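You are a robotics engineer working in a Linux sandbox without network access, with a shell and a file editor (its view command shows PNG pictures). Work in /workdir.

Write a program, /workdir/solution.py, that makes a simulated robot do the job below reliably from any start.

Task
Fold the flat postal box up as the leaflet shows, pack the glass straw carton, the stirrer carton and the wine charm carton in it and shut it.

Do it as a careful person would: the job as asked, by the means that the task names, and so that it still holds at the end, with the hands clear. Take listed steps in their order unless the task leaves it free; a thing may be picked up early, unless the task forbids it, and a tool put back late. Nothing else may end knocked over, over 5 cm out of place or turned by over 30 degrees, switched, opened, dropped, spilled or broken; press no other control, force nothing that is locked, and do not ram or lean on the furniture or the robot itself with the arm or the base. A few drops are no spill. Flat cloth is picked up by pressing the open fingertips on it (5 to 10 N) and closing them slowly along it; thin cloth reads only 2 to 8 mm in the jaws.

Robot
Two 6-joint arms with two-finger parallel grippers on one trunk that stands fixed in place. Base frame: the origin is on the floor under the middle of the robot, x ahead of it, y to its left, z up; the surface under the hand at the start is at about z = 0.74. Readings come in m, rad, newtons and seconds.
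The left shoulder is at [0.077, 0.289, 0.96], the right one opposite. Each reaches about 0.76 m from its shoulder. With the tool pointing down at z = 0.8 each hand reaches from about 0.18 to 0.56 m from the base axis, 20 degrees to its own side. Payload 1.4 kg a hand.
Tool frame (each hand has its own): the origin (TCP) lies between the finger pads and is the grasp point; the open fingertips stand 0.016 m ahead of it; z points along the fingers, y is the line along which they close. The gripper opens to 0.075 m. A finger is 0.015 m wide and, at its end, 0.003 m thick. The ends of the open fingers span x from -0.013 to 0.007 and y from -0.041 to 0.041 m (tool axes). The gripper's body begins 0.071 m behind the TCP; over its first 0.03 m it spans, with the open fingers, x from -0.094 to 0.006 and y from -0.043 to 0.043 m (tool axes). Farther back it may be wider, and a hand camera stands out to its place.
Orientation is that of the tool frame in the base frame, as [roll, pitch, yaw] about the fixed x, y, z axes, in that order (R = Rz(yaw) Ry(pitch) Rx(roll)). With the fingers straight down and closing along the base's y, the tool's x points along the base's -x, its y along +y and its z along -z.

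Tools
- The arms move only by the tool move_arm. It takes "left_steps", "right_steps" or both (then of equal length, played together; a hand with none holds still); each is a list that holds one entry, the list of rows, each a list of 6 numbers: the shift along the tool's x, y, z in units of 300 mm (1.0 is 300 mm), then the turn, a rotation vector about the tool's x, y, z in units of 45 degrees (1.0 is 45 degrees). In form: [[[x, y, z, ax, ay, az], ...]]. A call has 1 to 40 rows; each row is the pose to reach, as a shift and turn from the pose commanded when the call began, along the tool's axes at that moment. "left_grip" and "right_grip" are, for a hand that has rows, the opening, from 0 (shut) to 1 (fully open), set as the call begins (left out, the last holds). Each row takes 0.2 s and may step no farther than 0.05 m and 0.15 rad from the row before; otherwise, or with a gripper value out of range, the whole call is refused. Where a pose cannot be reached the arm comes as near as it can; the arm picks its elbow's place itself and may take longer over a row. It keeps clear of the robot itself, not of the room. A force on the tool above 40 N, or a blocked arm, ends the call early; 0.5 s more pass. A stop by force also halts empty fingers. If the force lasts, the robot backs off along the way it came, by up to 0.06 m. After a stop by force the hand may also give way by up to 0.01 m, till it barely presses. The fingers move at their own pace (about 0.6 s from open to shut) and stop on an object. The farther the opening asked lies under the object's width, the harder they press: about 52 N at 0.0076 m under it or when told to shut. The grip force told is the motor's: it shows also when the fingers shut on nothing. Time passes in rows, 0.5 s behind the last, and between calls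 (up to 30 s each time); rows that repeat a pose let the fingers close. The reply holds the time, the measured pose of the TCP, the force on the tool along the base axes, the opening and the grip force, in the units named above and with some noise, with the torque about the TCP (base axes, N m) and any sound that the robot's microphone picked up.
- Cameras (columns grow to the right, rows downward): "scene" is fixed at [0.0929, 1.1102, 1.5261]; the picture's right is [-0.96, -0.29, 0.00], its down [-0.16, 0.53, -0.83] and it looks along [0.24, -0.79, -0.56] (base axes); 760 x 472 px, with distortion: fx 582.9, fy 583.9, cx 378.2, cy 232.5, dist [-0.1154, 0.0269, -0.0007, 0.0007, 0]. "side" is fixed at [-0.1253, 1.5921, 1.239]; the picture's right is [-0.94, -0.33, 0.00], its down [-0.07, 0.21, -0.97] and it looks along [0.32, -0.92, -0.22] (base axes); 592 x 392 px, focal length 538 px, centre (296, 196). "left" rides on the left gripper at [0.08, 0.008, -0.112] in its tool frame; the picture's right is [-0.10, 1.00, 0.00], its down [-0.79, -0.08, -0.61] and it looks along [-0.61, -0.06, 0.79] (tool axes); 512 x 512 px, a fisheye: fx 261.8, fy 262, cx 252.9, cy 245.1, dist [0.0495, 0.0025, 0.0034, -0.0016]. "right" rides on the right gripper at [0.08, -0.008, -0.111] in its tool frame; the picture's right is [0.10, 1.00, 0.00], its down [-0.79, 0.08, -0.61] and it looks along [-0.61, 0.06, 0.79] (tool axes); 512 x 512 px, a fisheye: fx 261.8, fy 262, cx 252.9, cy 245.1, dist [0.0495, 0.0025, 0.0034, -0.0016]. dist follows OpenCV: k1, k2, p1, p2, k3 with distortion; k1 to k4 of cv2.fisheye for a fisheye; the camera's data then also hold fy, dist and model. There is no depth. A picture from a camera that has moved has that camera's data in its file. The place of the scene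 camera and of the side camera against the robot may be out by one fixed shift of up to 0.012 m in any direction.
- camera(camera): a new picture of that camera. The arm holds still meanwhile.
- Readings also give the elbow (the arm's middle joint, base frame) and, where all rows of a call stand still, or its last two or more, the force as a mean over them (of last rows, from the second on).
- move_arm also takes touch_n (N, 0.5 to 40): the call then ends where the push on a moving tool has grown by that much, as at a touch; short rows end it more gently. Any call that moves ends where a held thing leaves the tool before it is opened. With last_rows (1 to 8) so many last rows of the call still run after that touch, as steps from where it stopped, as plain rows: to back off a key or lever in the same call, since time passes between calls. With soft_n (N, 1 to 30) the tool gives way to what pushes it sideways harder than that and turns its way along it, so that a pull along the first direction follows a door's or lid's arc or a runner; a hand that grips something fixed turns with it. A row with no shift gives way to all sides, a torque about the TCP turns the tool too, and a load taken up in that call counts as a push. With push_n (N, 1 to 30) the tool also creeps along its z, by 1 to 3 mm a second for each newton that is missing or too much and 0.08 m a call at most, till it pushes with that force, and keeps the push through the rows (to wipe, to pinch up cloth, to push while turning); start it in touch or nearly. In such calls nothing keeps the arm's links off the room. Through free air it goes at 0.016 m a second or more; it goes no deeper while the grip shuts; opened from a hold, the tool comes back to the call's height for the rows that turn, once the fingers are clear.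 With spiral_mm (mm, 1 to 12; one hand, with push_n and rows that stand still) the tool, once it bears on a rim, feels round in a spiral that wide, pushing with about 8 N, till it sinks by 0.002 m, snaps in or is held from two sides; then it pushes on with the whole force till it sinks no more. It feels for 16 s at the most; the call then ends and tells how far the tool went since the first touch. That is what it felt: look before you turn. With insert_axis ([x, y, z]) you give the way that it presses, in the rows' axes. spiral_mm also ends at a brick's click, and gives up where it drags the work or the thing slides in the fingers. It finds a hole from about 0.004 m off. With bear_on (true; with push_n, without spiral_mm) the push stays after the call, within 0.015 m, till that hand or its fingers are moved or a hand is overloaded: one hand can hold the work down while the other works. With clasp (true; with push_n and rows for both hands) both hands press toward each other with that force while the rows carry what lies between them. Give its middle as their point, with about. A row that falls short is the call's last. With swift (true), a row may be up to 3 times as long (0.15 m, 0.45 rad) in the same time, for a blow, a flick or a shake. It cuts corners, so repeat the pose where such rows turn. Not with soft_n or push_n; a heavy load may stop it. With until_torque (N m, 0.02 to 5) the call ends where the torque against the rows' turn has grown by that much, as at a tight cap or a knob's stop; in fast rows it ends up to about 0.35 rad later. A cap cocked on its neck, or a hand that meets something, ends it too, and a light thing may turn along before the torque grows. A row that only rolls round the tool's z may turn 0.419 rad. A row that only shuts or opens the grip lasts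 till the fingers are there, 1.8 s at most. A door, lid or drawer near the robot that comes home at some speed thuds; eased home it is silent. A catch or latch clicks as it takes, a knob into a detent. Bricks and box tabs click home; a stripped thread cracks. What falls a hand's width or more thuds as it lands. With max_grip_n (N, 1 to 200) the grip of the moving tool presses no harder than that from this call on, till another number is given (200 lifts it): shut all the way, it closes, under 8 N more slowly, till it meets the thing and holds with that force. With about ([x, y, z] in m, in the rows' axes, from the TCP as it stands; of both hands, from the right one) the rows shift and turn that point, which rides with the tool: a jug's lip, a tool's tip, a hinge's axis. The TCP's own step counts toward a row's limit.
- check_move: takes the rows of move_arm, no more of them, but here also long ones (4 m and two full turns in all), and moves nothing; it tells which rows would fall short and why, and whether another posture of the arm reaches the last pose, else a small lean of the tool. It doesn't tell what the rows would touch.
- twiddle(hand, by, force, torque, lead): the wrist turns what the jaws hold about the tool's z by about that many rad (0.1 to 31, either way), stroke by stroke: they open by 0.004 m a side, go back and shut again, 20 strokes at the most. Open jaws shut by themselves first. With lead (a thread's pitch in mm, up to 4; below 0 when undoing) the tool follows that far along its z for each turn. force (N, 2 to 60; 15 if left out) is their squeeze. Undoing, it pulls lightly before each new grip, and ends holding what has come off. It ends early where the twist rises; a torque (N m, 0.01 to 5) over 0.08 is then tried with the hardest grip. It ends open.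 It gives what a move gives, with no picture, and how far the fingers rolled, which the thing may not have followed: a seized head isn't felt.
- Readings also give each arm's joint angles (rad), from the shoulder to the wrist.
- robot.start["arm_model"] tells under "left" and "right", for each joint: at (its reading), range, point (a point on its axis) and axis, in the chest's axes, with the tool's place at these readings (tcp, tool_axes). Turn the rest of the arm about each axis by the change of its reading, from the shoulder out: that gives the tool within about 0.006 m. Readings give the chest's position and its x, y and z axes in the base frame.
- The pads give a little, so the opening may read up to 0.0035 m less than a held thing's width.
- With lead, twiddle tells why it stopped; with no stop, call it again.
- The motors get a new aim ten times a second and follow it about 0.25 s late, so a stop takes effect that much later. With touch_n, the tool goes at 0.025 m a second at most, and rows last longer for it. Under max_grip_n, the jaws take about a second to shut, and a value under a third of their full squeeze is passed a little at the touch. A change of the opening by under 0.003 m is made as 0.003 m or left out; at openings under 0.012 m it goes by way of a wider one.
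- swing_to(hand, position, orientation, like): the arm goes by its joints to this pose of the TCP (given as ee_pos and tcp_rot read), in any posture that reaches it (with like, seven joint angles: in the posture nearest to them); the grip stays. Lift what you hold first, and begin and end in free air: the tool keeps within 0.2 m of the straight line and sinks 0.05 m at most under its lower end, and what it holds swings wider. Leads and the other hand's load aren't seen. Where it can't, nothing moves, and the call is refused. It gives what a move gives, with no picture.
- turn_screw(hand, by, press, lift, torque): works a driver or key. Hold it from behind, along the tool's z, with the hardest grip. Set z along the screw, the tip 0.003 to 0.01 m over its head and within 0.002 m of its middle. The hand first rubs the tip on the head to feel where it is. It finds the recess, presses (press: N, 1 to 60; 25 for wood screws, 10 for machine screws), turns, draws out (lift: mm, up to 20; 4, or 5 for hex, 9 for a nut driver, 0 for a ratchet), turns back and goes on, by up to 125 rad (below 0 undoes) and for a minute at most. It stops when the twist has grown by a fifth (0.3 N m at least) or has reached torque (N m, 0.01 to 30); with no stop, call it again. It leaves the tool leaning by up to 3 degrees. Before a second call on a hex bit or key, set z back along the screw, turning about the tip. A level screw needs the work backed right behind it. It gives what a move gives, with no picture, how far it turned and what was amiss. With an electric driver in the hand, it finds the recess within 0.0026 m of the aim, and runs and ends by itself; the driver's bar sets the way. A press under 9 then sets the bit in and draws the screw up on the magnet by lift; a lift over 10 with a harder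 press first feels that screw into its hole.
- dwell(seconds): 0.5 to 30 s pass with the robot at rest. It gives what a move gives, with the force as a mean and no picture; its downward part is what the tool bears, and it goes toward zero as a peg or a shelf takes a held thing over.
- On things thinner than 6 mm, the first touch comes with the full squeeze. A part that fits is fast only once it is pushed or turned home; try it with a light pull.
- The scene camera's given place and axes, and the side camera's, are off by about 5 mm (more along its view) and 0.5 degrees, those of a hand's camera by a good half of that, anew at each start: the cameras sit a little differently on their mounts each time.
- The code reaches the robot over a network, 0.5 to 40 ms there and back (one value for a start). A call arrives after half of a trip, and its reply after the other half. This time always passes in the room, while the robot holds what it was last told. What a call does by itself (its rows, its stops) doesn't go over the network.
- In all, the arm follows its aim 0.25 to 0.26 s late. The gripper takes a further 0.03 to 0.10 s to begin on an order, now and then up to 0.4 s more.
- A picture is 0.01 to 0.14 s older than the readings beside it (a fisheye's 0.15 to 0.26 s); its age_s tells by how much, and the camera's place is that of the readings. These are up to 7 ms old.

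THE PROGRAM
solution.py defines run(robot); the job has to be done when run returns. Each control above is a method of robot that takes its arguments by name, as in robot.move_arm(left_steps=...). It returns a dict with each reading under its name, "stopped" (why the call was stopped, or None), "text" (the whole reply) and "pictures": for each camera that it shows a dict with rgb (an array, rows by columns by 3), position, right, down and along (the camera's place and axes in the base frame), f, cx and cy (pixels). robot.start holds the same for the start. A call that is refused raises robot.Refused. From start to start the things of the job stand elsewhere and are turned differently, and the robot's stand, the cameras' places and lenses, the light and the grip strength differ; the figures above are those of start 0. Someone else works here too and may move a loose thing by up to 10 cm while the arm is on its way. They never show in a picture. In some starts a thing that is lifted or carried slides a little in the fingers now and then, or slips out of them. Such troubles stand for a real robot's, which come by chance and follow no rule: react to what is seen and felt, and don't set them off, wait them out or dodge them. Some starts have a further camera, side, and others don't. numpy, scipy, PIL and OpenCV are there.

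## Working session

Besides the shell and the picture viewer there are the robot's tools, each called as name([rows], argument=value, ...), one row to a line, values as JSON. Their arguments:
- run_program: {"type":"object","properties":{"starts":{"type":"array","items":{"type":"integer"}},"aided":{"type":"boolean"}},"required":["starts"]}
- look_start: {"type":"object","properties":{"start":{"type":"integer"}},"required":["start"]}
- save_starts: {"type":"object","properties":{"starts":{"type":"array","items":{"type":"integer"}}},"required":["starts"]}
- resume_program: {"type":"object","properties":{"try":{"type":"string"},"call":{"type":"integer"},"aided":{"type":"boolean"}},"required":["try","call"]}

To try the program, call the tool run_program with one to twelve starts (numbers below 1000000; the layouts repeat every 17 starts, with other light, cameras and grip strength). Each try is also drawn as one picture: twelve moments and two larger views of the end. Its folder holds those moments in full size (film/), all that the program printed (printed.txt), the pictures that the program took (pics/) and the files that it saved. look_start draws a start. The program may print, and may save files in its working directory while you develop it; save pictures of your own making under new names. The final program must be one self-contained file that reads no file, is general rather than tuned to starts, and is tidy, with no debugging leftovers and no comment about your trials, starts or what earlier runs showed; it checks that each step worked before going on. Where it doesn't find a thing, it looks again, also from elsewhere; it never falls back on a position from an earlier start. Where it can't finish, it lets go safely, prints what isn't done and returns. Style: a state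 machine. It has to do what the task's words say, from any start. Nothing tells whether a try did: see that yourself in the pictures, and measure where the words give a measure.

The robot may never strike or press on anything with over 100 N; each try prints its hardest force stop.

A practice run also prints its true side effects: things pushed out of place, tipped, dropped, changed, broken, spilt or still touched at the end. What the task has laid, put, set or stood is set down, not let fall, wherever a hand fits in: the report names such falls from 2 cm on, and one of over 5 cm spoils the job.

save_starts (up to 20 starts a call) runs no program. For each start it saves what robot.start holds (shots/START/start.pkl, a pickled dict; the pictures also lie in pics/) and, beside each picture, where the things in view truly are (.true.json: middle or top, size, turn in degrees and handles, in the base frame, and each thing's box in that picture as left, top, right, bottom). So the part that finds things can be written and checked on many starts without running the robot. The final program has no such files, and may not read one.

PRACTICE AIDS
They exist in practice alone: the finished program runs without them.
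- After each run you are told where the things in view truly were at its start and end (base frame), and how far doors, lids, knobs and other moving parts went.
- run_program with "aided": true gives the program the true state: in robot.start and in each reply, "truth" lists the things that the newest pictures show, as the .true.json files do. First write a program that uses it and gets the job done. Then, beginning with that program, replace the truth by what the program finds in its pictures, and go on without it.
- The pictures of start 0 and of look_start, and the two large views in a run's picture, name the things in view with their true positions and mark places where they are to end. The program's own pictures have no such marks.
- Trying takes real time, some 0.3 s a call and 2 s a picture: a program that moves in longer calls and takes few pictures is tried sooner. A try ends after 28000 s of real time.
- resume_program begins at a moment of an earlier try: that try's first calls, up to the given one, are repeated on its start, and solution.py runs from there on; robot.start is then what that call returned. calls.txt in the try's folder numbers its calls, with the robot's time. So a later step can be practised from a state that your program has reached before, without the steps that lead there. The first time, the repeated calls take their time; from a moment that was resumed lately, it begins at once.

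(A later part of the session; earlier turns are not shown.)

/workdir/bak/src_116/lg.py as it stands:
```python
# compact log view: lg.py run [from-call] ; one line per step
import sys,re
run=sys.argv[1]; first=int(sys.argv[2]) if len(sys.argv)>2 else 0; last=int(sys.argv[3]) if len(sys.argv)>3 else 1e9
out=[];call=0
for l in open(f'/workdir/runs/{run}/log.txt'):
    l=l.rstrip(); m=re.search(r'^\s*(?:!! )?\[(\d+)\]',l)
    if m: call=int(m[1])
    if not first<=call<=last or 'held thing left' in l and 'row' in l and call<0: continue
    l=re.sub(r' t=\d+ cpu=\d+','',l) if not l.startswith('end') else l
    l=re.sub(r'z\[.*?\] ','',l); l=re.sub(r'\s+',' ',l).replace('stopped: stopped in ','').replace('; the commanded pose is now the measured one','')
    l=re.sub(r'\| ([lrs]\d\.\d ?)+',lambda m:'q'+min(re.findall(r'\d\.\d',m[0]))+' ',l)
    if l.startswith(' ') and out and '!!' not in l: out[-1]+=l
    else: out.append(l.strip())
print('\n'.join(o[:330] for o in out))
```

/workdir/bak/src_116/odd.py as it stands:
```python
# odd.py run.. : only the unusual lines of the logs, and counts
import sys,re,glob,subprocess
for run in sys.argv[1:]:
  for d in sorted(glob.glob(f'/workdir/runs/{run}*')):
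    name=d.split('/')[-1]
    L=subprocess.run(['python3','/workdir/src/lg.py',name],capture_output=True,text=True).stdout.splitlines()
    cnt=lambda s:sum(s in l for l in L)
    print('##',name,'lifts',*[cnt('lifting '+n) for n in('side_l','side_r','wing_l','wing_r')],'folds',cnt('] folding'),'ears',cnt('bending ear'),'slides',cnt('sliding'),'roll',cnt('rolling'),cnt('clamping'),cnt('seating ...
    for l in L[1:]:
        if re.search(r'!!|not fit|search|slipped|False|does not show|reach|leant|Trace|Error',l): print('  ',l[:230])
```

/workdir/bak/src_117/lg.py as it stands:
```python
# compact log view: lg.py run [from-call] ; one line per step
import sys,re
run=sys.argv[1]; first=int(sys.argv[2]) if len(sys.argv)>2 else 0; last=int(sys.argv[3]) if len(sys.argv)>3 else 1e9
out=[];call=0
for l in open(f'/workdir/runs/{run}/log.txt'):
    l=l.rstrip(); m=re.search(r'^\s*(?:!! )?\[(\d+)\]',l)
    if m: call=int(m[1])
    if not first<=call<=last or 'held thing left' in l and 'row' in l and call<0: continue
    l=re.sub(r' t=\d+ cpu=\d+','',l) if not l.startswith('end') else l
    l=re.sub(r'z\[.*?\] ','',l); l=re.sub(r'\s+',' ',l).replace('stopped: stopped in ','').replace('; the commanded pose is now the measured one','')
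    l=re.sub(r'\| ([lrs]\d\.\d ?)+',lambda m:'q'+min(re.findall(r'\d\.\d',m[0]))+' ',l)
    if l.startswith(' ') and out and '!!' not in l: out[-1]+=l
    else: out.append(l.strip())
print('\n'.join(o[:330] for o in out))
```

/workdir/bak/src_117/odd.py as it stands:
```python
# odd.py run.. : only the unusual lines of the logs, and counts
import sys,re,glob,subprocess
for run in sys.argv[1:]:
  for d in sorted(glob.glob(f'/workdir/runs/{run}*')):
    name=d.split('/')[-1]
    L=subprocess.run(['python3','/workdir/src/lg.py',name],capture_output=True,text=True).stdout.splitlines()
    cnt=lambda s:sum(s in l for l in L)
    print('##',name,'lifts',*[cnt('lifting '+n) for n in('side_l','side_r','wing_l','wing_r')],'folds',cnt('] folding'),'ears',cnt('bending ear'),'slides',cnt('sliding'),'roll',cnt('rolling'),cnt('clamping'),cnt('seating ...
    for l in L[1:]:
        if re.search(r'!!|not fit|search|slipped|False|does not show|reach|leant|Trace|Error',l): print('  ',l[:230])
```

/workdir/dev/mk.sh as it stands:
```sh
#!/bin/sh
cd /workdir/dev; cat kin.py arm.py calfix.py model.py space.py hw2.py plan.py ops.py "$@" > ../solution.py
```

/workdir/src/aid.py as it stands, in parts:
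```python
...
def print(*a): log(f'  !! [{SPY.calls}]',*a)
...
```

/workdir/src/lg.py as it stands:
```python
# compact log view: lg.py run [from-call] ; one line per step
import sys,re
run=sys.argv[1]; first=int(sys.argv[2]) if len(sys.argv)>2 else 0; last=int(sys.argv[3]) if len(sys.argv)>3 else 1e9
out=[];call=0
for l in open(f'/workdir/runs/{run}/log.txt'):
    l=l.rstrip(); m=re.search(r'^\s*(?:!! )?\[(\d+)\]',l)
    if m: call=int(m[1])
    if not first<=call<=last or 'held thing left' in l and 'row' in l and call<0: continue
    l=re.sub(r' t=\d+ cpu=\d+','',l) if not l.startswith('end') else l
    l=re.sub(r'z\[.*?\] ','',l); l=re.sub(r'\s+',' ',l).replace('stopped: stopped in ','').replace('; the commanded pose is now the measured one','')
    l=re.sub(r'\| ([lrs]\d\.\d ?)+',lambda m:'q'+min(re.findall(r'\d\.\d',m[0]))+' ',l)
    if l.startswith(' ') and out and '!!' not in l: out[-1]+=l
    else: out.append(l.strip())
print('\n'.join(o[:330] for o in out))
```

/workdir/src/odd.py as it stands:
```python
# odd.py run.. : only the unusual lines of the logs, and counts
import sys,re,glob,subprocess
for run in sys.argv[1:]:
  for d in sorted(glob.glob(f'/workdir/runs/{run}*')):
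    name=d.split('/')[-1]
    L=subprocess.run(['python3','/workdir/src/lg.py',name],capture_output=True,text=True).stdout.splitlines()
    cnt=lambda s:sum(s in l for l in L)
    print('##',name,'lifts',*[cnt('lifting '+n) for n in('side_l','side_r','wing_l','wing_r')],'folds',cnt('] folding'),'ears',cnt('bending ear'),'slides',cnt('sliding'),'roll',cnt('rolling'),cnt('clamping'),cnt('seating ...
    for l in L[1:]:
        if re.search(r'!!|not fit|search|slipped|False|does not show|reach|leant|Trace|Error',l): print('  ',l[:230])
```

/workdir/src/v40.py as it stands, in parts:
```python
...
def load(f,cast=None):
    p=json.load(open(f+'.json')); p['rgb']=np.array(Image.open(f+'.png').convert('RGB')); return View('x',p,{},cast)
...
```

```bash
cd /workdir/src; sed -i 's/if re.search(r.!!|not fit|search|slipped|False|does not show|reach|leant|Trace|Error.,l)/if re.search(r"!!|slipped|[a-z] False|does not show|reach|leant|Trace|Error",l.replace("box False",""))/' odd.py; python3 lg.py 118_start49 0 1100 | grep -E "lifting|folding|raising|slipped" | sed -E 's/plan ([0-9.]+ .) at \[[^]]*\]/\1/g' | cut -c1-150; python3 lg.py 118_start54 400 500 | cut -c1-200; python3 lg.py 118_start53 878 985 | cut -c1-250
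```

```text
[40] lifting side_r [62] view 15 right does not fit [65] search True l0.8 r0.5 s0.8 l0.8 r0.3 err 2 2 0.4 2.0 l -> ^26 | side_r 8/9 | err 2 2 0.4
[65] lifting side_r 2.0 l -> ^25 | side_r 8/10 q0.4 err 2 3 0.1
[86] lifting side_r 2.0 l -> ^34 | side_r 14/14 q0.4 err 2 3 0.1
[108] lifting side_r 2.0 l -> ^39 | side_r 17/17 q0.4 err 2 3 0.1
[130] folding side_r 2.0 r -> ^160 ^-0 ^-0 | side_r 90/92 ear_rf -38/-38 ear_rb -37/-38 q0.6 err 2 4 0.2
[179] lifting side_l 2.0 l -> ^14 | side_l 4/2 q0.6 err 2 5 0.3
[200] lifting side_l 2.0 l -> ^24 | side_l 8/8 q0.5 err 1 4 -0.0
[222] lifting side_l 2.0 l -> ^33 | side_l 12/14 q0.5 err 1 3 0.1
[244] lifting side_l [253] row 1 (left hand): the force on the tool passed its limit at 40 N (the readings are from after the
[263] lifting side_l [277] row 1 (left hand): the force on the tool passed its limit at 40 N (the readings are from after the
[287] lifting side_l 2.0 l 2.0 l 2.0 l -> ^34 | side_l 13/15 q0.5 err 1 2 0.2
[310] lifting side_l 2.0 l -> ^35 | side_l 14/15 q0.6 err 0 2 0.1
[331] lifting side_l 2.0 l -> ^28 | side_l 14/16 q0.6 err 0 2 0.2
[350] folding side_l 1.8 l -> ^160 ^0 ^0 | side_l 91/91 ear_lf -36/-37 ear_lb -37/-37 q0.5 err 3 3 0.2
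[666] lifting wing_l
[699] lifting wing_l 1.6 l -> ^17 | wing_l 3/4 q0.9 err 6 5 1.0
[720] lifting wing_l 1.7 l -> ^26 | wing_l 6/8 q0.9 err 6 6 1.2
[742] lifting wing_l 1.8 l -> ^32 | wing_l 11/12 q0.7 err 5 6 2.0
[763] lifting wing_l 1.8 l -> ^32 | wing_l 12/12 q0.7 err 6 7 2.2
[783] lifting wing_l 1.9 l -> ^24 | wing_l 10/13 q0.8 err 6 7 2.5
[802] lifting wing_l 1.9 l -> ^46 | wing_l 21/22 q0.8 err 6 7 2.4
[824] folding wing_l 1.7 r -> ^163 | wing_l 94/96 q0.7 err 6 8 1.8
[860] lifting wing_r 2.0 l -> ^34 | wing_r 14/14 q0.6 err 5 7 1.7
[883] lifting wing_r 2.0 l -> ^36 | wing_r 15/16 q0.7 err 5 6 1.2
[904] lifting wing_r 2.0 l -> ^38 | wing_r 16/17 q0.7 err 5 5 0.8
[925] lifting wing_r 2.0 l -> ^29 | wing_r 17/17 q0.7 err 4 4 0.6
[943] lifting wing_r 2.0 l -> ^42 | wing_r 18/18 q0.7 err 4 4 0.3
[964] folding wing_r 1.7 l -> ^160 | wing_r 94/95 q0.7 err 5 3 0.8
[1000] raising the back wall
[1000] sliding the box -> ^90 | side_l 89/90 q0.7 err 3 2 0.2 slipped 1039 0.7 l -> ^71 ^4 | back 21/21 lid -0/-1 q0.5 err 3 2 0.8
[1049] raising the back wall 0.6 l -> ^76 ^-0 | back 32/32 lid -1/-1 q0.4 err 3 2 0.0
[430] bending front [448] view 70 left does not fit [451] search True l1.2 l0.7 r0.8 s0.6 l0.5 err -7 -5 -0.3 plan 2.0 l at [ 0.36 0.3 116.13] -> ^36 | front 10/18 back 0/-13 | err -7 -5 -0.3
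[451] rolling the front wall
[451] sliding the box -> ^92 | side_r 88/90 front 9/17 back 0/-12 q0.4 err -5 -3 -0.3
[878] glass s False [878] glass s does not show grip slid [0. 0. 0.] [0. 0. 0.] grip slid [0. 0. 0.] [0. 0. 0.]
[903] packing the stirrer carton [907] stirrer True err [ 1. -0. 0.] 0 tilt 0
!! [910] In state pack: the jaws missed the stirrer carton.
[915] packing the stirrer carton [929] stirrer True err [ 0. -1. 0.] -0 tilt 0 grip slid [0. 0. 0.] [0. 0. 0.] grip slid [0. 0. 0.] [0. 0. 0.]
[953] packing the wine charm carton [957] wine ch True err [-1. -1. 0.] 1 tilt 0 grip slid [-3.6 0. 0. ] [0. 0. 0.] grip slid [0. 0. 0.] [0. 0. 0.]
[983] shutting the lid
```

```bash
cd /workdir/src; python3 - <<'E'
import pickle,numpy as np
R=pickle.load(open('/workdir/runs/118_start53/rec.pkl','rb'))
for k in R:
    if 903<=k['call']<=914:
        c=k['cartons'].get('stirrer carton'); print(k['call'],k['name'],c and (np.round(c['centre'],4),c.get('yaw'),c.get('tilt')),np.round(k['points']['right'],4),k['r']['right_opening'],k['r']['right_grasp_force'],k['r'].get('stopped'))
E
python3 tr.py 118_start54 430 448 front,back,lid,ear_lf | cut -c1-200; python3 - <<'E'
import pickle,numpy as np
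R=pickle.load(open('/workdir/runs/118_start54/rec.pkl','rb'))
for k in R:
    if 436<=k['call']<=441: print(k['call'],k['r']['left_ee_pos'],k['r']['left_elbow'],k['r']['right_ee_pos'],k['r']['right_elbow'])
E
```

```text
904 move_arm (array([ 0.478, -0.18 ,  0.753]), 18.0, 0) [0.4023 0.1008 0.8254] 0.0576 0.0 None
905 move_arm (array([ 0.478, -0.18 ,  0.753]), 18.0, 0) [0.4013 0.0929 0.8237] 0.0576 0.0 None
906 dwell (array([ 0.478, -0.18 ,  0.753]), 18.0, 0) [ 0.4756 -0.1787  0.8243] 0.0576 0.0 None
908 move_arm (array([ 0.443, -0.133,  0.753]), 18.0, 0) [ 0.4758 -0.1791  0.8245] 0.0576 0.0 None
909 move_arm (array([ 0.443, -0.133,  0.753]), 18.0, 0) [ 0.4778 -0.1816  0.7593] 0.0576 0.1 None
910 move_arm (array([ 0.443, -0.133,  0.753]), 18.0, 0) [ 0.477  -0.1817  0.7466] 0.0 16.1 None
911 move_arm (array([ 0.443, -0.133,  0.753]), 18.0, 0) [ 0.4812 -0.1802  0.7486] 0.0 16.6 None
912 move_arm (array([ 0.443, -0.133,  0.753]), 18.0, 0) [ 0.4812 -0.1818  0.7494] 0.0 16.4 None
913 move_arm (array([ 0.443, -0.133,  0.753]), 18.0, 0) [ 0.4623 -0.1917  0.831 ] 0.0749 0.0 None
914 dwell (array([ 0.443, -0.133,  0.753]), 18.0, 0) [0.3468 0.0471 0.8693] 0.0749 0.0 None
431 mo nan 0 -0 95 box(1.4,-5.6,0.3) | l [112. -66.8 121.9] e[ 0.4 -0.9 -1.7] F[0. 0. 0.] o74.7 | r [-476.6 225.9 290. ] e[ 0.2 -0.3 0.7] F[0. 0. 0.] o0.0 
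432 mo nan 0 -0 95 box(1.4,-5.6,0.3) | l [112. -66.8 121.9] e[nan nan nan] F[0. 0. 0.] o32.2 
433 mo -0 0 nan 95 box(1.3,-5.6,0.4) | l [-70. 66.8 88. ] e[-0.1 0.9 -0.6] F[0. 0. 0.] o32.2 
434 dw -0 0 nan 95 box(1.3,-5.6,0.4) 
436 mo -0 0 nan 95 box(1.4,-5.9,0.3) | l [-70.2 66.1 42.9] e[-0.5 1.7 -0.4] F[0. 0. 0.] o32.2 
437 mo 0 0 nan 95 box(1.1,-6.0,0.4) | l [-70.2 66.1 42.9] e[-0.1 1.9 -1. ] F[0. 0. 0.] o2.1 
438 mo 36 -42 nan 95 box(-16.9,-8.5,-1.1) | l [-97. 66.1 38.1] e[0.3 0.8 0. ] F[ 0. 0. -4.] o2.2 
439 dw 36 -43 nan 95 box(-17.3,-8.5,-1.4) 
440 mo 18 -6 nan 97 box(1.5,-8.8,-1.4) | l [-70.2 66.1 42.9] e[ 2. 1.2 -0.8] F[0. 0. 0.] o2.1 
441 mo 18 -13 nan 95 box(0.8,-8.9,-1.5) | l [-70.2 66.1 42.9] e[ 1.8 0.2 -1.5] F[0. 0. 0.] o24.2 
442 mo 18 -13 3 95 box(0.8,-8.9,-1.5) | l [-70.2 66.6 84.9] e[nan nan nan] F[0. 0. 0.] o24.2 
443 mo 18 -13 nan 95 box(0.8,-8.9,-1.5) | l [-125. 33.8 99.3] e[ 0.4 0.2 -2.2] F[0. 0. 0.] o74.7 
444 dw 18 -13 nan 95 box(0.8,-8.9,-1.5) 
446 mo 18 -13 nan 95 box(2.0,-5.8,0.2) | l [-108.1 -12.7 107. ] e[ 0.4 -0.7 -0.4] F[0. 0. 0.] o74.7 
447 dw 18 -13 nan 95 box(2.0,-5.8,0.2) 
436 [0.3356, 0.2058, 0.7838] [0.1952, 0.268, 1.196] [0.3749, -0.2226, 1.05] [0.086, -0.2939, 1.2241]
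437 [0.3356, 0.206, 0.7829] [0.1961, 0.268, 1.196] [0.3749, -0.2226, 1.05] [0.086, -0.2939, 1.2241]
438 [0.3474, 0.1817, 0.7815] [0.274, 0.1909, 1.1049] [0.3748, -0.2227, 1.0499] [0.0849, -0.294, 1.224]
439 [0.3476, 0.1815, 0.7814] [0.274, 0.1909, 1.1049] [0.3746, -0.2228, 1.0499] [0.0849, -0.294, 1.224]
440 [0.3357, 0.2098, 0.7838] [0.1961, 0.2692, 1.195] [0.3745, -0.2228, 1.0499] [0.0849, -0.294, 1.224]
441 [0.3365, 0.2098, 0.7831] [0.1963, 0.269, 1.196] [0.3745, -0.2229, 1.0499] [0.0849, -0.294, 1.224]
```

```bash
cd /workdir/src; python3 tr.py 118_start48 930 950 back,lid,wing_r left | cut -c1-200; python3 tr.py 118_start48 965 980 back,lid,wing_r left | cut -c1-200; cd ../runs; grep -h -A6 "raising the back" 11[01578]*/log.txt 109*/log.txt | grep -E "slipped|back [0-9]+/" | sed -E 's/\| [lr][0-9].*//' | cut -c1-120 | awk '{printf "%s%s", $0, (/slipped/?" ":"\n")}' | sed -E 's/ +/ /g' | sort | uniq | cut -c1-130
```

```text
930 mo 0 -0 100 box(1.3,-12.3,0.5) | l [215. -82.1 71.8] e[0.5 0.8 1.6] F[0. 0. 0.] o30.0 
931 dw 0 -0 100 box(1.3,-12.3,0.5) 
933 mo 0 -0 100 box(1.1,-12.5,0.4) | l [196. -89.1 31.5] e[-0.1 3.2 -2.2] F[0. 0. 0.] o30.0 
934 mo 0 -0 105 box(1.1,-12.5,0.4) | l [196. -89.1 31.5] e[-1.7 -0.3 -1.9] F[0. 0. 0.] o2.7 
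935 mo 0 -0 105 box(1.1,-12.5,0.4) | l [196. -89.1 31.5] e[ 1.7 0.5 -2.4] F[1.5 0. 0. ] o2.7 
936 mo 5 2 105 box(1.1,-12.5,0.4) | l [189.8 -89. 45.2] e[ 1.7 0.1 -2.1] F[ 1.2 -0. 1.3] o2.7 
937 mo 11 3 104 box(1.1,-12.5,0.4) | l [184.9 -89.1 56.8] e[ 0.9 0. -1.6] F[ 0.9 -0. 2.8] o2.7 
938 mo 16 4 104 box(1.4,-12.5,0.5) | l [178.2 -89.2 68.2] e[ 1.5 -0. -2.1] F[ 0.5 -0. 3.7] o2.7 
939 mo 22 4 104 box(1.1,-12.5,0.4) | l [170.4 -89.3 78.2] e[ 1.8 -0.2 -1. ] F[-0. -0. 4.2] o2.7 
940 mo 27 4 104 box(0.8,-13.1,0.1) | l [162. -89.4 88.3] e[ 1. -1.4 -0.6] F[-0.6 -0. 4.4] o2.7 
941 mo 34 3 104 box(-0.0,-13.7,-0.3) | l [151.4 -90.4 97.4] e[ 0. -2.3 0.3] F[-1.2 0. 4.5] o2.7 
942 mo 41 3 104 box(-1.3,-14.5,-1.1) | l [138.7 -92. 105.8] e[-0.7 -3.2 -0.8] F[-1.7 -0. 4.2] o2.7 
943 mo 48 2 104 box(-2.9,-15.5,-2.1) | l [124.7 -93.9 112.3] e[-1.6 -4.3 0.6] F[-2.2 -0. 4. ] o2.7 
944 mo 57 1 103 box(-4.3,-16.6,-3.0) | l [108.7 -96.3 116.9] e[-3.5 -4.1 2.1] F[-2.6 -0. 3.5] o2.7 
945 mo 64 1 102 box(-7.2,-18.2,-4.3) | l [ 90.6 -98.1 121.4] e[-4.8 -5.3 0.9] F[-2.6 0. 2.9] o2.7 
946 mo 71 2 100 box(-8.8,-19.2,-5.3) | l [ 71. -100.5 122.9] e[-7.9 -5.7 0.5] F[-2.5 -0. 2.2] o2.7 
947 mo 49 2 105 box(-2.9,-14.3,-1.3) | l [124. -89.1 115.1] e[ 0.6 -5.3 -4.1] F[0. 0. 0.] o2.7 
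948 mo 20 -1 100 box(-2.9,-14.3,-1.3) | l [124. -89.1 115.1] e[ 3.9 -5. -3.3] F[0. 0. 0.] o23.5 
949 mo 20 -1 100 box(-2.9,-14.3,-1.3) | l [110. -80. 153.7] e[ 0.4 0.6 -2.1] F[0. 0. 0.] o23.5 
950 mo 20 -1 100 box(-2.6,-14.2,-1.1) 
966 mo 20 -1 100 box(1.9,-13.0,0.1) | l [179.6 -87.8 68.7] e[ 0.3 1.8 -0.7] F[0. 0. 0.] o29.7 
967 mo 19 -1 108 box(2.1,-12.7,0.2) | l [179.6 -87.8 68.7] e[-1.3 -0.1 -3.2] F[0. 0. 0.] o2.4 
968 mo 19 -1 107 box(2.1,-12.7,0.2) | l [179.6 -87.8 68.7] e[ 2.2 0.6 -3.3] F[ 1.4 -0. 0.5] o2.4 
969 mo 26 -1 107 box(2.1,-12.7,0.2) | l [168.9 -87.7 79.2] e[ 2. -0.5 -0.8] F[0.7 0. 1.9] o2.4 
970 mo 34 -2 107 box(1.6,-13.0,0.0) | l [160.3 -88.3 89.6] e[ 0.4 -0.3 0.4] F[-0.1 0. 3.4] o2.4 
971 mo 41 -3 107 box(1.3,-13.3,-0.3) | l [148.7 -88.4 99.3] e[ 0.9 -1.3 -0.4] F[-0.6 -0. 3.4] o2.4 
972 mo 47 -4 107 box(0.7,-14.1,-0.6) | l [136.8 -89.3 106.9] e[ 1.3 -2. -1.1] F[-1.1 -0. 3.5] o2.4 
973 mo 52 -3 106 box(-0.1,-14.5,-1.1) | l [124.6 -90.7 112.8] e[ 0.6 -2.7 -0.6] F[-1.7 0. 3.5] o2.4 
974 mo 59 -4 106 box(-1.7,-15.4,-2.2) | l [111. -92.2 117. ] e[-2.6 -3.7 3.5] F[-2.1 -0. 3.3] o2.4 
975 mo 65 -2 105 box(-3.6,-17.2,-3.1) | l [ 93.5 -94.2 122.6] e[-2.2 -4.6 0.4] F[-2.2 0. 2.7] o2.4 
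976 mo 70 -1 104 box(-6.3,-18.3,-4.5) | l [ 76.3 -96.5 123.3] e[-1.7 -5.7 0.7] F[-2.3 -0. 2.3] o2.4 
977 mo 75 -0 102 box(-9.2,-19.7,-5.9) | l [ 59.7 -99.3 122.5] e[-6.8 -6.5 1.5] F[-2.4 -0. 1.9] o2.4 
978 mo 50 -2 107 box(-2.0,-14.3,-1.3) | l [124.8 -87.8 114.8] e[ 1.2 -5.5 -3.9] F[0. 0. 0.] o2.4 
979 mo 24 -1 100 box(-2.0,-14.3,-1.3) | l [124.8 -87.8 114.8] e[ 3.5 -2.1 -5. ] F[0. 0. 0.] o24.6 
980 mo 24 -1 100 box(-2.0,-14.3,-1.3) | l [111.5 -77.3 153.2] e[ 0.8 2.2 -3.5] F[0. 0. 0.] o24.6 
 plan 0.1 l z[-0.4 -0.1 -0.9] at [ 0.44 0.15 83.13] -> ^79 ^7 | back 33/34 lid -0/-0 
 plan 0.2 l z[-0. -0.3 -1. ] at [ 0.41 0.16 79.19] -> ^80 ^0 | back 34/35 lid -0/-1 wing_r 110/100 
 plan 0.5 l z[-0.4 -0. -0.9] at [ 0.41 0.17 94.26] -> ^83 ^8 | back 35/35 lid -1/-0 
 plan 0.5 l z[-0.4 -0. -0.9] at [ 0.41 0.17 94.91] -> ^81 ^7 | back 34/34 lid 0/-0 
 plan 0.5 l z[-0.4 -0.1 -0.9] at [ 0.41 0.17 95.34] -> ^82 ^8 | back 35/35 lid -1/-0 
 plan 0.5 l z[-0.4 -0.1 -0.9] at [ 0.44 0.14 82.45] -> ^81 ^7 | back 34/34 lid -0/-0 
 plan 0.6 l z[-0.1 -0.1 -1. ] at [ 0.41 0.14 81.42] -> ^76 ^-0 | back 32/32 lid -1/-1 
 plan 0.6 l z[-0.4 -0.1 -0.9] at [ 0.39 0.17 94.96] -> ^79 ^3 | back 34/34 lid -1/-0 
 plan 0.6 l z[-0.4 -0.1 -0.9] at [ 0.41 0.17 94.34] -> ^79 ^5 | back 34/34 lid -1/-0 
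 plan 0.8 l z[-0.4 -0.1 -0.9] at [ 0.36 0.14 94.52] -> ^88 ^2 | back 39/39 lid -0/-0 
 plan 0.8 l z[-0.4 -0.1 -0.9] at [ 0.36 0.15 94.29] -> ^79 ^1 | back 32/34 lid 1/-2 
 plan 0.8 l z[-0.4 -0.1 -0.9] at [ 0.41 0.17 82.06] -> ^76 ^6 | back 32/32 lid -1/-1 
 plan 0.8 l z[-0.4 -0.1 -0.9] at [ 0.41 0.17 82.62] -> ^77 ^6 | inner 93/85 back 33/32 lid 1/-0 
 plan 0.9 l z[-0.4 -0. -0.9] at [ 0.31 0.15 93.8 ] -> ^79 ^4 | back 34/79 lid -1/-0 
 plan 0.9 l z[-0.4 -0.1 -0.9] at [ 0.36 0.14 93.52] -> ^91 ^7 | back 41/40 lid -1/-0 
 plan 0.9 l z[-0.4 -0.1 -0.9] at [ 0.36 0.15 94.52] -> ^78 ^2 | back 32/78 lid -0/-2 
 plan 0.9 l z[-0.4 -0.1 -0.9] at [ 0.39 0.2 82.41] -> ^78 ^6 | back 32/33 lid -0/-0 
 plan 0.9 l z[-0.4 -0.1 -0.9] at [ 0.39 0.2 83.26] -> ^76 ^7 | back 29/32 lid 0/-1 
 plan 0.9 l z[-0.4 -0.1 -0.9] at [ 0.4 0.17 82.43] -> ^77 ^8 | back 33/32 lid 0/-0 
 plan 0.9 l z[-0.4 -0.1 -0.9] at [ 0.41 0.17 82.16] -> ^76 ^7 | back 32/31 lid -0/-1 
 plan 0.9 l z[-0.4 -0.1 -0.9] at [ 0.41 0.17 82.47] -> ^78 ^6 | back 32/33 lid 0/-1 
 plan 0.9 l z[-0.4 -0.1 -0.9] at [ 0.41 0.17 82.63] -> ^76 ^10 | back 33/32 lid 1/-0 
 plan 0.9 l z[-0.4 -0.1 -0.9] at [ 0.41 0.17 82.77] -> ^76 ^6 | back 32/32 lid 0/-1 
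 plan 0.9 l z[-0.4 -0.2 -0.9] at [ 0.41 0.17 81.21] -> ^86 ^6 | back 38/38 lid -0/-0 
 plan 0.9 l z[-0.4 -0.2 -0.9] at [ 0.41 0.17 82.01] -> ^82 ^3 | back 36/35 lid -1/-0 
 plan 0.9 l z[-0.4 -0.2 -0.9] at [ 0.41 0.17 82.05] -> ^76 ^6 | back 32/32 lid -0/-1 
 plan 0.9 l z[-0.4 -0.2 -0.9] at [ 0.41 0.17 82.43] -> ^76 ^7 | back 33/32 lid -1/-1 
 plan 0.9 l z[-0.4 -0.2 -0.9] at [ 0.41 0.17 82.77] -> ^79 ^6 | back 33/33 lid -1/-1 
 plan 0.9 l z[-0.4 -0.2 -0.9] at [ 0.41 0.17 82.95] -> ^76 ^6 | back 32/32 lid -0/-1 
 plan 1.0 l z[-0.4 -0.1 -0.9] at [ 0.41 0.17 81.9 ] -> ^78 ^6 | back 32/33 lid -1/-1 
 plan 1.0 l z[-0.4 -0.1 -0.9] at [ 0.41 0.17 81.98] -> ^78 ^5 | back 34/33 lid -0/-1 
 plan 1.0 l z[-0.4 -0.1 -0.9] at [ 0.41 0.17 82.04] -> ^75 ^7 | back 31/31 lid -0/-1 
 plan 1.0 l z[-0.4 -0.1 -0.9] at [ 0.41 0.17 82.23] -> ^78 ^6 | back 34/33 lid -1/-0 
 plan 1.0 l z[-0.4 -0.1 -0.9] at [ 0.41 0.17 82.36] -> ^75 ^8 | back 30/31 lid -0/-1 
 plan 1.0 l z[-0.4 -0.1 -0.9] at [ 0.41 0.17 82.68] -> ^76 ^7 | back 33/32 lid -1/-0 
 plan 1.0 l z[-0.4 -0.1 -0.9] at [ 0.41 0.17 82.68] -> ^78 ^6 | back 33/33 lid -0/-1 
 plan 1.0 l z[-0.4 -0.1 -0.9] at [ 0.41 0.17 82.73] -> ^78 ^6 | back 33/33 lid -1/-1 
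 slipped 1039 plan 0.7 l z[-0.4 -0.1 -0.9] at [ 0.41 0.15 82.01] -> ^71 ^4 | back 21/21 lid -0/-1 
 slipped 777 plan 0.8 l z[-0.4 -0. -0.9] at [ 0.39 0.15 82.3 ] -> ^53 ^2 | back 11/12 lid -1/-3 
 slipped 812 plan 0.8 l z[-0.2 -0. -1. ] at [ 0.39 0.14 77.09] -> ^81 ^6 | back 26/26 lid -1/-1 
 slipped 946 plan 0.9 l z[-0.4 -0.2 -0.9] at [ 0.41 0.17 81.67] -> ^71 ^4 | back 19/20 lid -0/-1 
 slipped 977 plan 0.4 l z[-0.1 -0.2 -1. ] at [ 0.41 0.17 80.61] -> ^75 ^-0 | back 25/24 lid -1/-1 wing_r 107/100 
```

```bash
cd /workdir/src; ls -la; wc -l *.py; cat mk.sh
```

```text
total 552
drwxr-xr-x  2 agent agent  4096 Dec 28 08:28 .
drwxr-xr-x 12 agent agent  4096 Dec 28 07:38 ..
-rw-r--r--  1 agent agent  3665 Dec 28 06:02 a_geometry.py
-rw-r--r--  1 agent agent  7897 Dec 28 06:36 aid.py
-rw-r--r--  1 agent agent  5363 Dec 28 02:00 aid_old.py
-rw-r--r--  1 agent agent 11803 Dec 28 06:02 b_arm.py
-rw-r--r--  1 agent agent  4764 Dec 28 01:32 c_box.py
-rw-r--r--  1 agent agent   690 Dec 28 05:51 cv.py
-rw-r--r--  1 agent agent  7666 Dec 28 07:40 d1_camera.py
-rw-r--r--  1 agent agent  8771 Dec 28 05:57 d2_edges.py
-rw-r--r--  1 agent agent 15078 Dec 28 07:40 d3_tracker.py
-rw-r--r--  1 agent agent  9252 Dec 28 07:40 d4_scene.py
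-rw-r--r--  1 agent agent  3055 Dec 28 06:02 d_room.py
-rw-r--r--  1 agent agent  9772 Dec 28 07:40 e2_eyes.py
-rw-r--r--  1 agent agent 11452 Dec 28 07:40 e_motion.py
-rw-r--r--  1 agent agent 12184 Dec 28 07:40 f_planner.py
-rw-r--r--  1 agent agent   560 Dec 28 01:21 forces.py
-rw-r--r--  1 agent agent 24531 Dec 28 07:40 g_steps.py
-rw-r--r--  1 agent agent 25047 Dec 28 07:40 h_job.py
-rw-r--r--  1 agent agent  2023 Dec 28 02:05 ld.py
-rw-r--r--  1 agent agent   871 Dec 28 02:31 lg.py
-rwxr-xr-x  1 agent agent   386 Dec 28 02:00 mk.sh
-rw-r--r--  1 agent agent   616 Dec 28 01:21 mont.py
-rw-r--r--  1 agent agent   870 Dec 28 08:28 odd.py
-rw-r--r--  1 agent agent   754 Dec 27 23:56 off.py
-rw-r--r--  1 agent agent   769 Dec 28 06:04 p.py
-rw-r--r--  1 agent agent   897 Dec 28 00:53 rec.py
-rw-r--r--  1 agent agent  1659 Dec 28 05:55 rp.py
-rw-r--r--  1 agent agent  1541 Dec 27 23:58 stub.py
-rw-r--r--  1 agent agent   148 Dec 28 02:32 sub.py
-rw-r--r--  1 agent agent  1198 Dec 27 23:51 t0.py
-rw-r--r--  1 agent agent  1233 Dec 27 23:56 t1.py
-rw-r--r--  1 agent agent  1107 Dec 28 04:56 t10.py
-rw-r--r--  1 agent agent   910 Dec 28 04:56 t11.py
-rw-r--r--  1 agent agent  1070 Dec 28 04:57 t12.py
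-rw-r--r--  1 agent agent   522 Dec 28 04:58 t13.py
-rw-r--r--  1 agent agent   974 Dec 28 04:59 t14.py
-rw-r--r--  1 agent agent   787 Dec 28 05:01 t15.py
-rw-r--r--  1 agent agent  1012 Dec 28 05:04 t16.py
-rw-r--r--  1 agent agent  1340 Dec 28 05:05 t17.py
-rw-r--r--  1 agent agent   483 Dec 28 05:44 t18.py
-rw-r--r--  1 agent agent   748 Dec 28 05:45 t19.py
-rw-r--r--  1 agent agent   684 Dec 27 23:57 t2.py
-rw-r--r--  1 agent agent  2274 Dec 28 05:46 t20.py
-rw-r--r--  1 agent agent   829 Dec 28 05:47 t21.py
-rw-r--r--  1 agent agent   393 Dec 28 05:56 t22.py
-rw-r--r--  1 agent agent   689 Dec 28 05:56 t23.py
-rw-r--r--  1 agent agent   853 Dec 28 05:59 t24.py
-rw-r--r--  1 agent agent  1230 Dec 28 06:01 t25.py
-rw-r--r--  1 agent agent   657 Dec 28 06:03 t26.py
-rw-r--r--  1 agent agent   916 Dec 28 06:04 t27.py
-rw-r--r--  1 agent agent   521 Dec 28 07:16 t28.py
-rw-r--r--  1 agent agent   491 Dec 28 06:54 t29.py
-rw-r--r--  1 agent agent   511 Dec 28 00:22 t3.py
-rw-r--r--  1 agent agent   910 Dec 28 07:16 t30.py
-rw-r--r--  1 agent agent   970 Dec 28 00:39 t4.py
-rw-r--r--  1 agent agent   787 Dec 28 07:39 t40.py
-rw-r--r--  1 agent agent   504 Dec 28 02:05 t5.py
-rw-r--r--  1 agent agent  1193 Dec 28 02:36 t6.py
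-rw-r--r--  1 agent agent   800 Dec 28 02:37 t7.py
-rw-r--r--  1 agent agent   720 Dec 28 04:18 t8.py
-rw-r--r--  1 agent agent  1011 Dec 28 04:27 t9.py
-rw-r--r--  1 agent agent   520 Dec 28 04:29 tab.py
-rw-r--r--  1 agent agent  1465 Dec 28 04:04 tr.py
-rw-r--r--  1 agent agent  1567 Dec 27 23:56 truth.py
-rw-r--r--  1 agent agent   158 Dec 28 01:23 v1.py
-rw-r--r--  1 agent agent   326 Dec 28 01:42 v10.py
-rw-r--r--  1 agent agent  2290 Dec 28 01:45 v11.py
-rw-r--r--  1 agent agent   276 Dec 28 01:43 v12.py
-rw-r--r--  1 agent agent   516 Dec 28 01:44 v13.py
-rw-r--r--  1 agent agent   871 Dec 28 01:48 v14.py
-rw-r--r--  1 agent agent   856 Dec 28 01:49 v15.py
-rw-r--r--  1 agent agent   500 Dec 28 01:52 v16.py
-rw-r--r--  1 agent agent   634 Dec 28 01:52 v17.py
-rw-r--r--  1 agent agent  1423 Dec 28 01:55 v18.py
-rw-r--r--  1 agent agent   301 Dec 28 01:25 v2.py
-rw-r--r--  1 agent agent   537 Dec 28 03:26 v20.py
-rw-r--r--  1 agent agent   770 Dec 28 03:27 v21.py
-rw-r--r--  1 agent agent   860 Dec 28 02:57 v22.py
-rw-r--r--  1 agent agent   625 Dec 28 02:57 v23.py
-rw-r--r--  1 agent agent  1425 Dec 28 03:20 v24.py
-rw-r--r--  1 agent agent   711 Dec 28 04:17 v25.py
-rw-r--r--  1 agent agent  1432 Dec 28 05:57 v26.py
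-rw-r--r--  1 agent agent  1258 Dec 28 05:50 v27.py
-rw-r--r--  1 agent agent   938 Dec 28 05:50 v28.py
-rw-r--r--  1 agent agent  1053 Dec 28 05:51 v29.py
-rw-r--r--  1 agent agent   923 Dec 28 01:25 v3.py
-rw-r--r--  1 agent agent  1656 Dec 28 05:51 v30.py
-rw-r--r--  1 agent agent  2248 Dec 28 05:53 v31.py
-rw-r--r--  1 agent agent   272 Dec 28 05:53 v31.sh
-rw-r--r--  1 agent agent   929 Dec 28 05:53 v32.py
-rw-r--r--  1 agent agent   871 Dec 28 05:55 v33.py
-rw-r--r--  1 agent agent   644 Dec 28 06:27 v34.py
-rw-r--r--  1 agent agent  1205 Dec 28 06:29 v35.py
-rw-r--r--  1 agent agent  1673 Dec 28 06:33 v36.py
-rw-r--r--  1 agent agent   241 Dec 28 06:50 v37.py
-rw-r--r--  1 agent agent  1742 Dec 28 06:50 v38.py
-rw-r--r--  1 agent agent   814 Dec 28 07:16 v39.py
-rw-r--r--  1 agent agent  1336 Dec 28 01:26 v4.py
-rw-r--r--  1 agent agent   966 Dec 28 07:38 v40.py
-rw-r--r--  1 agent agent  2547 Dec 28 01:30 v5.py
-rw-r--r--  1 agent agent  1802 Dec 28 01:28 v6.py
-rw-r--r--  1 agent agent   636 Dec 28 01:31 v7.py
-rw-r--r--  1 agent agent   855 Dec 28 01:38 v8.py
-rw-r--r--  1 agent agent   556 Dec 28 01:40 v9.py
-rw-r--r--  1 agent agent   514 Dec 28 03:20 variants.py
-rw-r--r--  1 agent agent  2497 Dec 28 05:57 voff.py
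-rw-r--r--  1 agent agent   466 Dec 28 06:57 x.py
   132 a_geometry.py
   114 aid.py
    78 aid_old.py
   248 b_arm.py
   101 c_box.py
    11 cv.py
   161 d1_camera.py
   151 d2_edges.py
   282 d3_tracker.py
   174 d4_scene.py
    58 d_room.py
   199 e2_eyes.py
   225 e_motion.py
   227 f_planner.py
     6 forces.py
   444 g_steps.py
   540 h_job.py
    30 ld.py
    14 lg.py
     8 mont.py
    10 odd.py
    13 off.py
    11 p.py
    10 rec.py
    30 rp.py
    21 stub.py
     2 sub.py
    16 t0.py
    20 t1.py
    15 t10.py
    12 t11.py
    17 t12.py
     8 t13.py
    19 t14.py
    12 t15.py
    17 t16.py
    22 t17.py
     6 t18.py
    10 t19.py
    11 t2.py
    32 t20.py
    12 t21.py
     5 t22.py
     9 t23.py
    11 t24.py
    21 t25.py
    11 t26.py
    17 t27.py
     7 t28.py
     7 t29.py
     9 t3.py
    15 t30.py
    16 t4.py
    11 t40.py
     9 t5.py
    22 t6.py
    11 t7.py
     8 t8.py
    14 t9.py
     6 tab.py
    20 tr.py
    19 truth.py
     3 v1.py
     5 v10.py
    37 v11.py
     6 v12.py
     8 v13.py
    11 v14.py
    12 v15.py
     8 v16.py
    12 v17.py
    19 v18.py
     7 v2.py
     9 v20.py
    13 v21.py
    12 v22.py
    11 v23.py
    23 v24.py
    14 v25.py
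    22 v26.py
    15 v27.py
    13 v28.py
    23 v29.py
    12 v3.py
    23 v30.py
    38 v31.py
    12 v32.py
    13 v33.py
     9 v34.py
    18 v35.py
    23 v36.py
     4 v37.py
    23 v38.py
     9 v39.py
    22 v4.py
    17 v40.py
    34 v5.py
    22 v6.py
     8 v7.py
    12 v8.py
     7 v9.py
     5 variants.py
    40 voff.py
     8 x.py
  4419 total
#!/bin/sh
# mk.sh [extra dev files]
cd /workdir/src
python3 - "$@" <<'P'
import sys
parts='a_geometry b_arm c_box d1_camera d2_edges d3_tracker d_room d4_scene e_motion f_planner g_steps e2_eyes h_job'.split()
text='\n\n\n'.join(open(f).read().strip('\n') for f in [p+'.py' for p in parts]+sys.argv[1:])+'\n'
compile(text,'solution.py','exec'); open('../solution.py','w').write(text)
P
```

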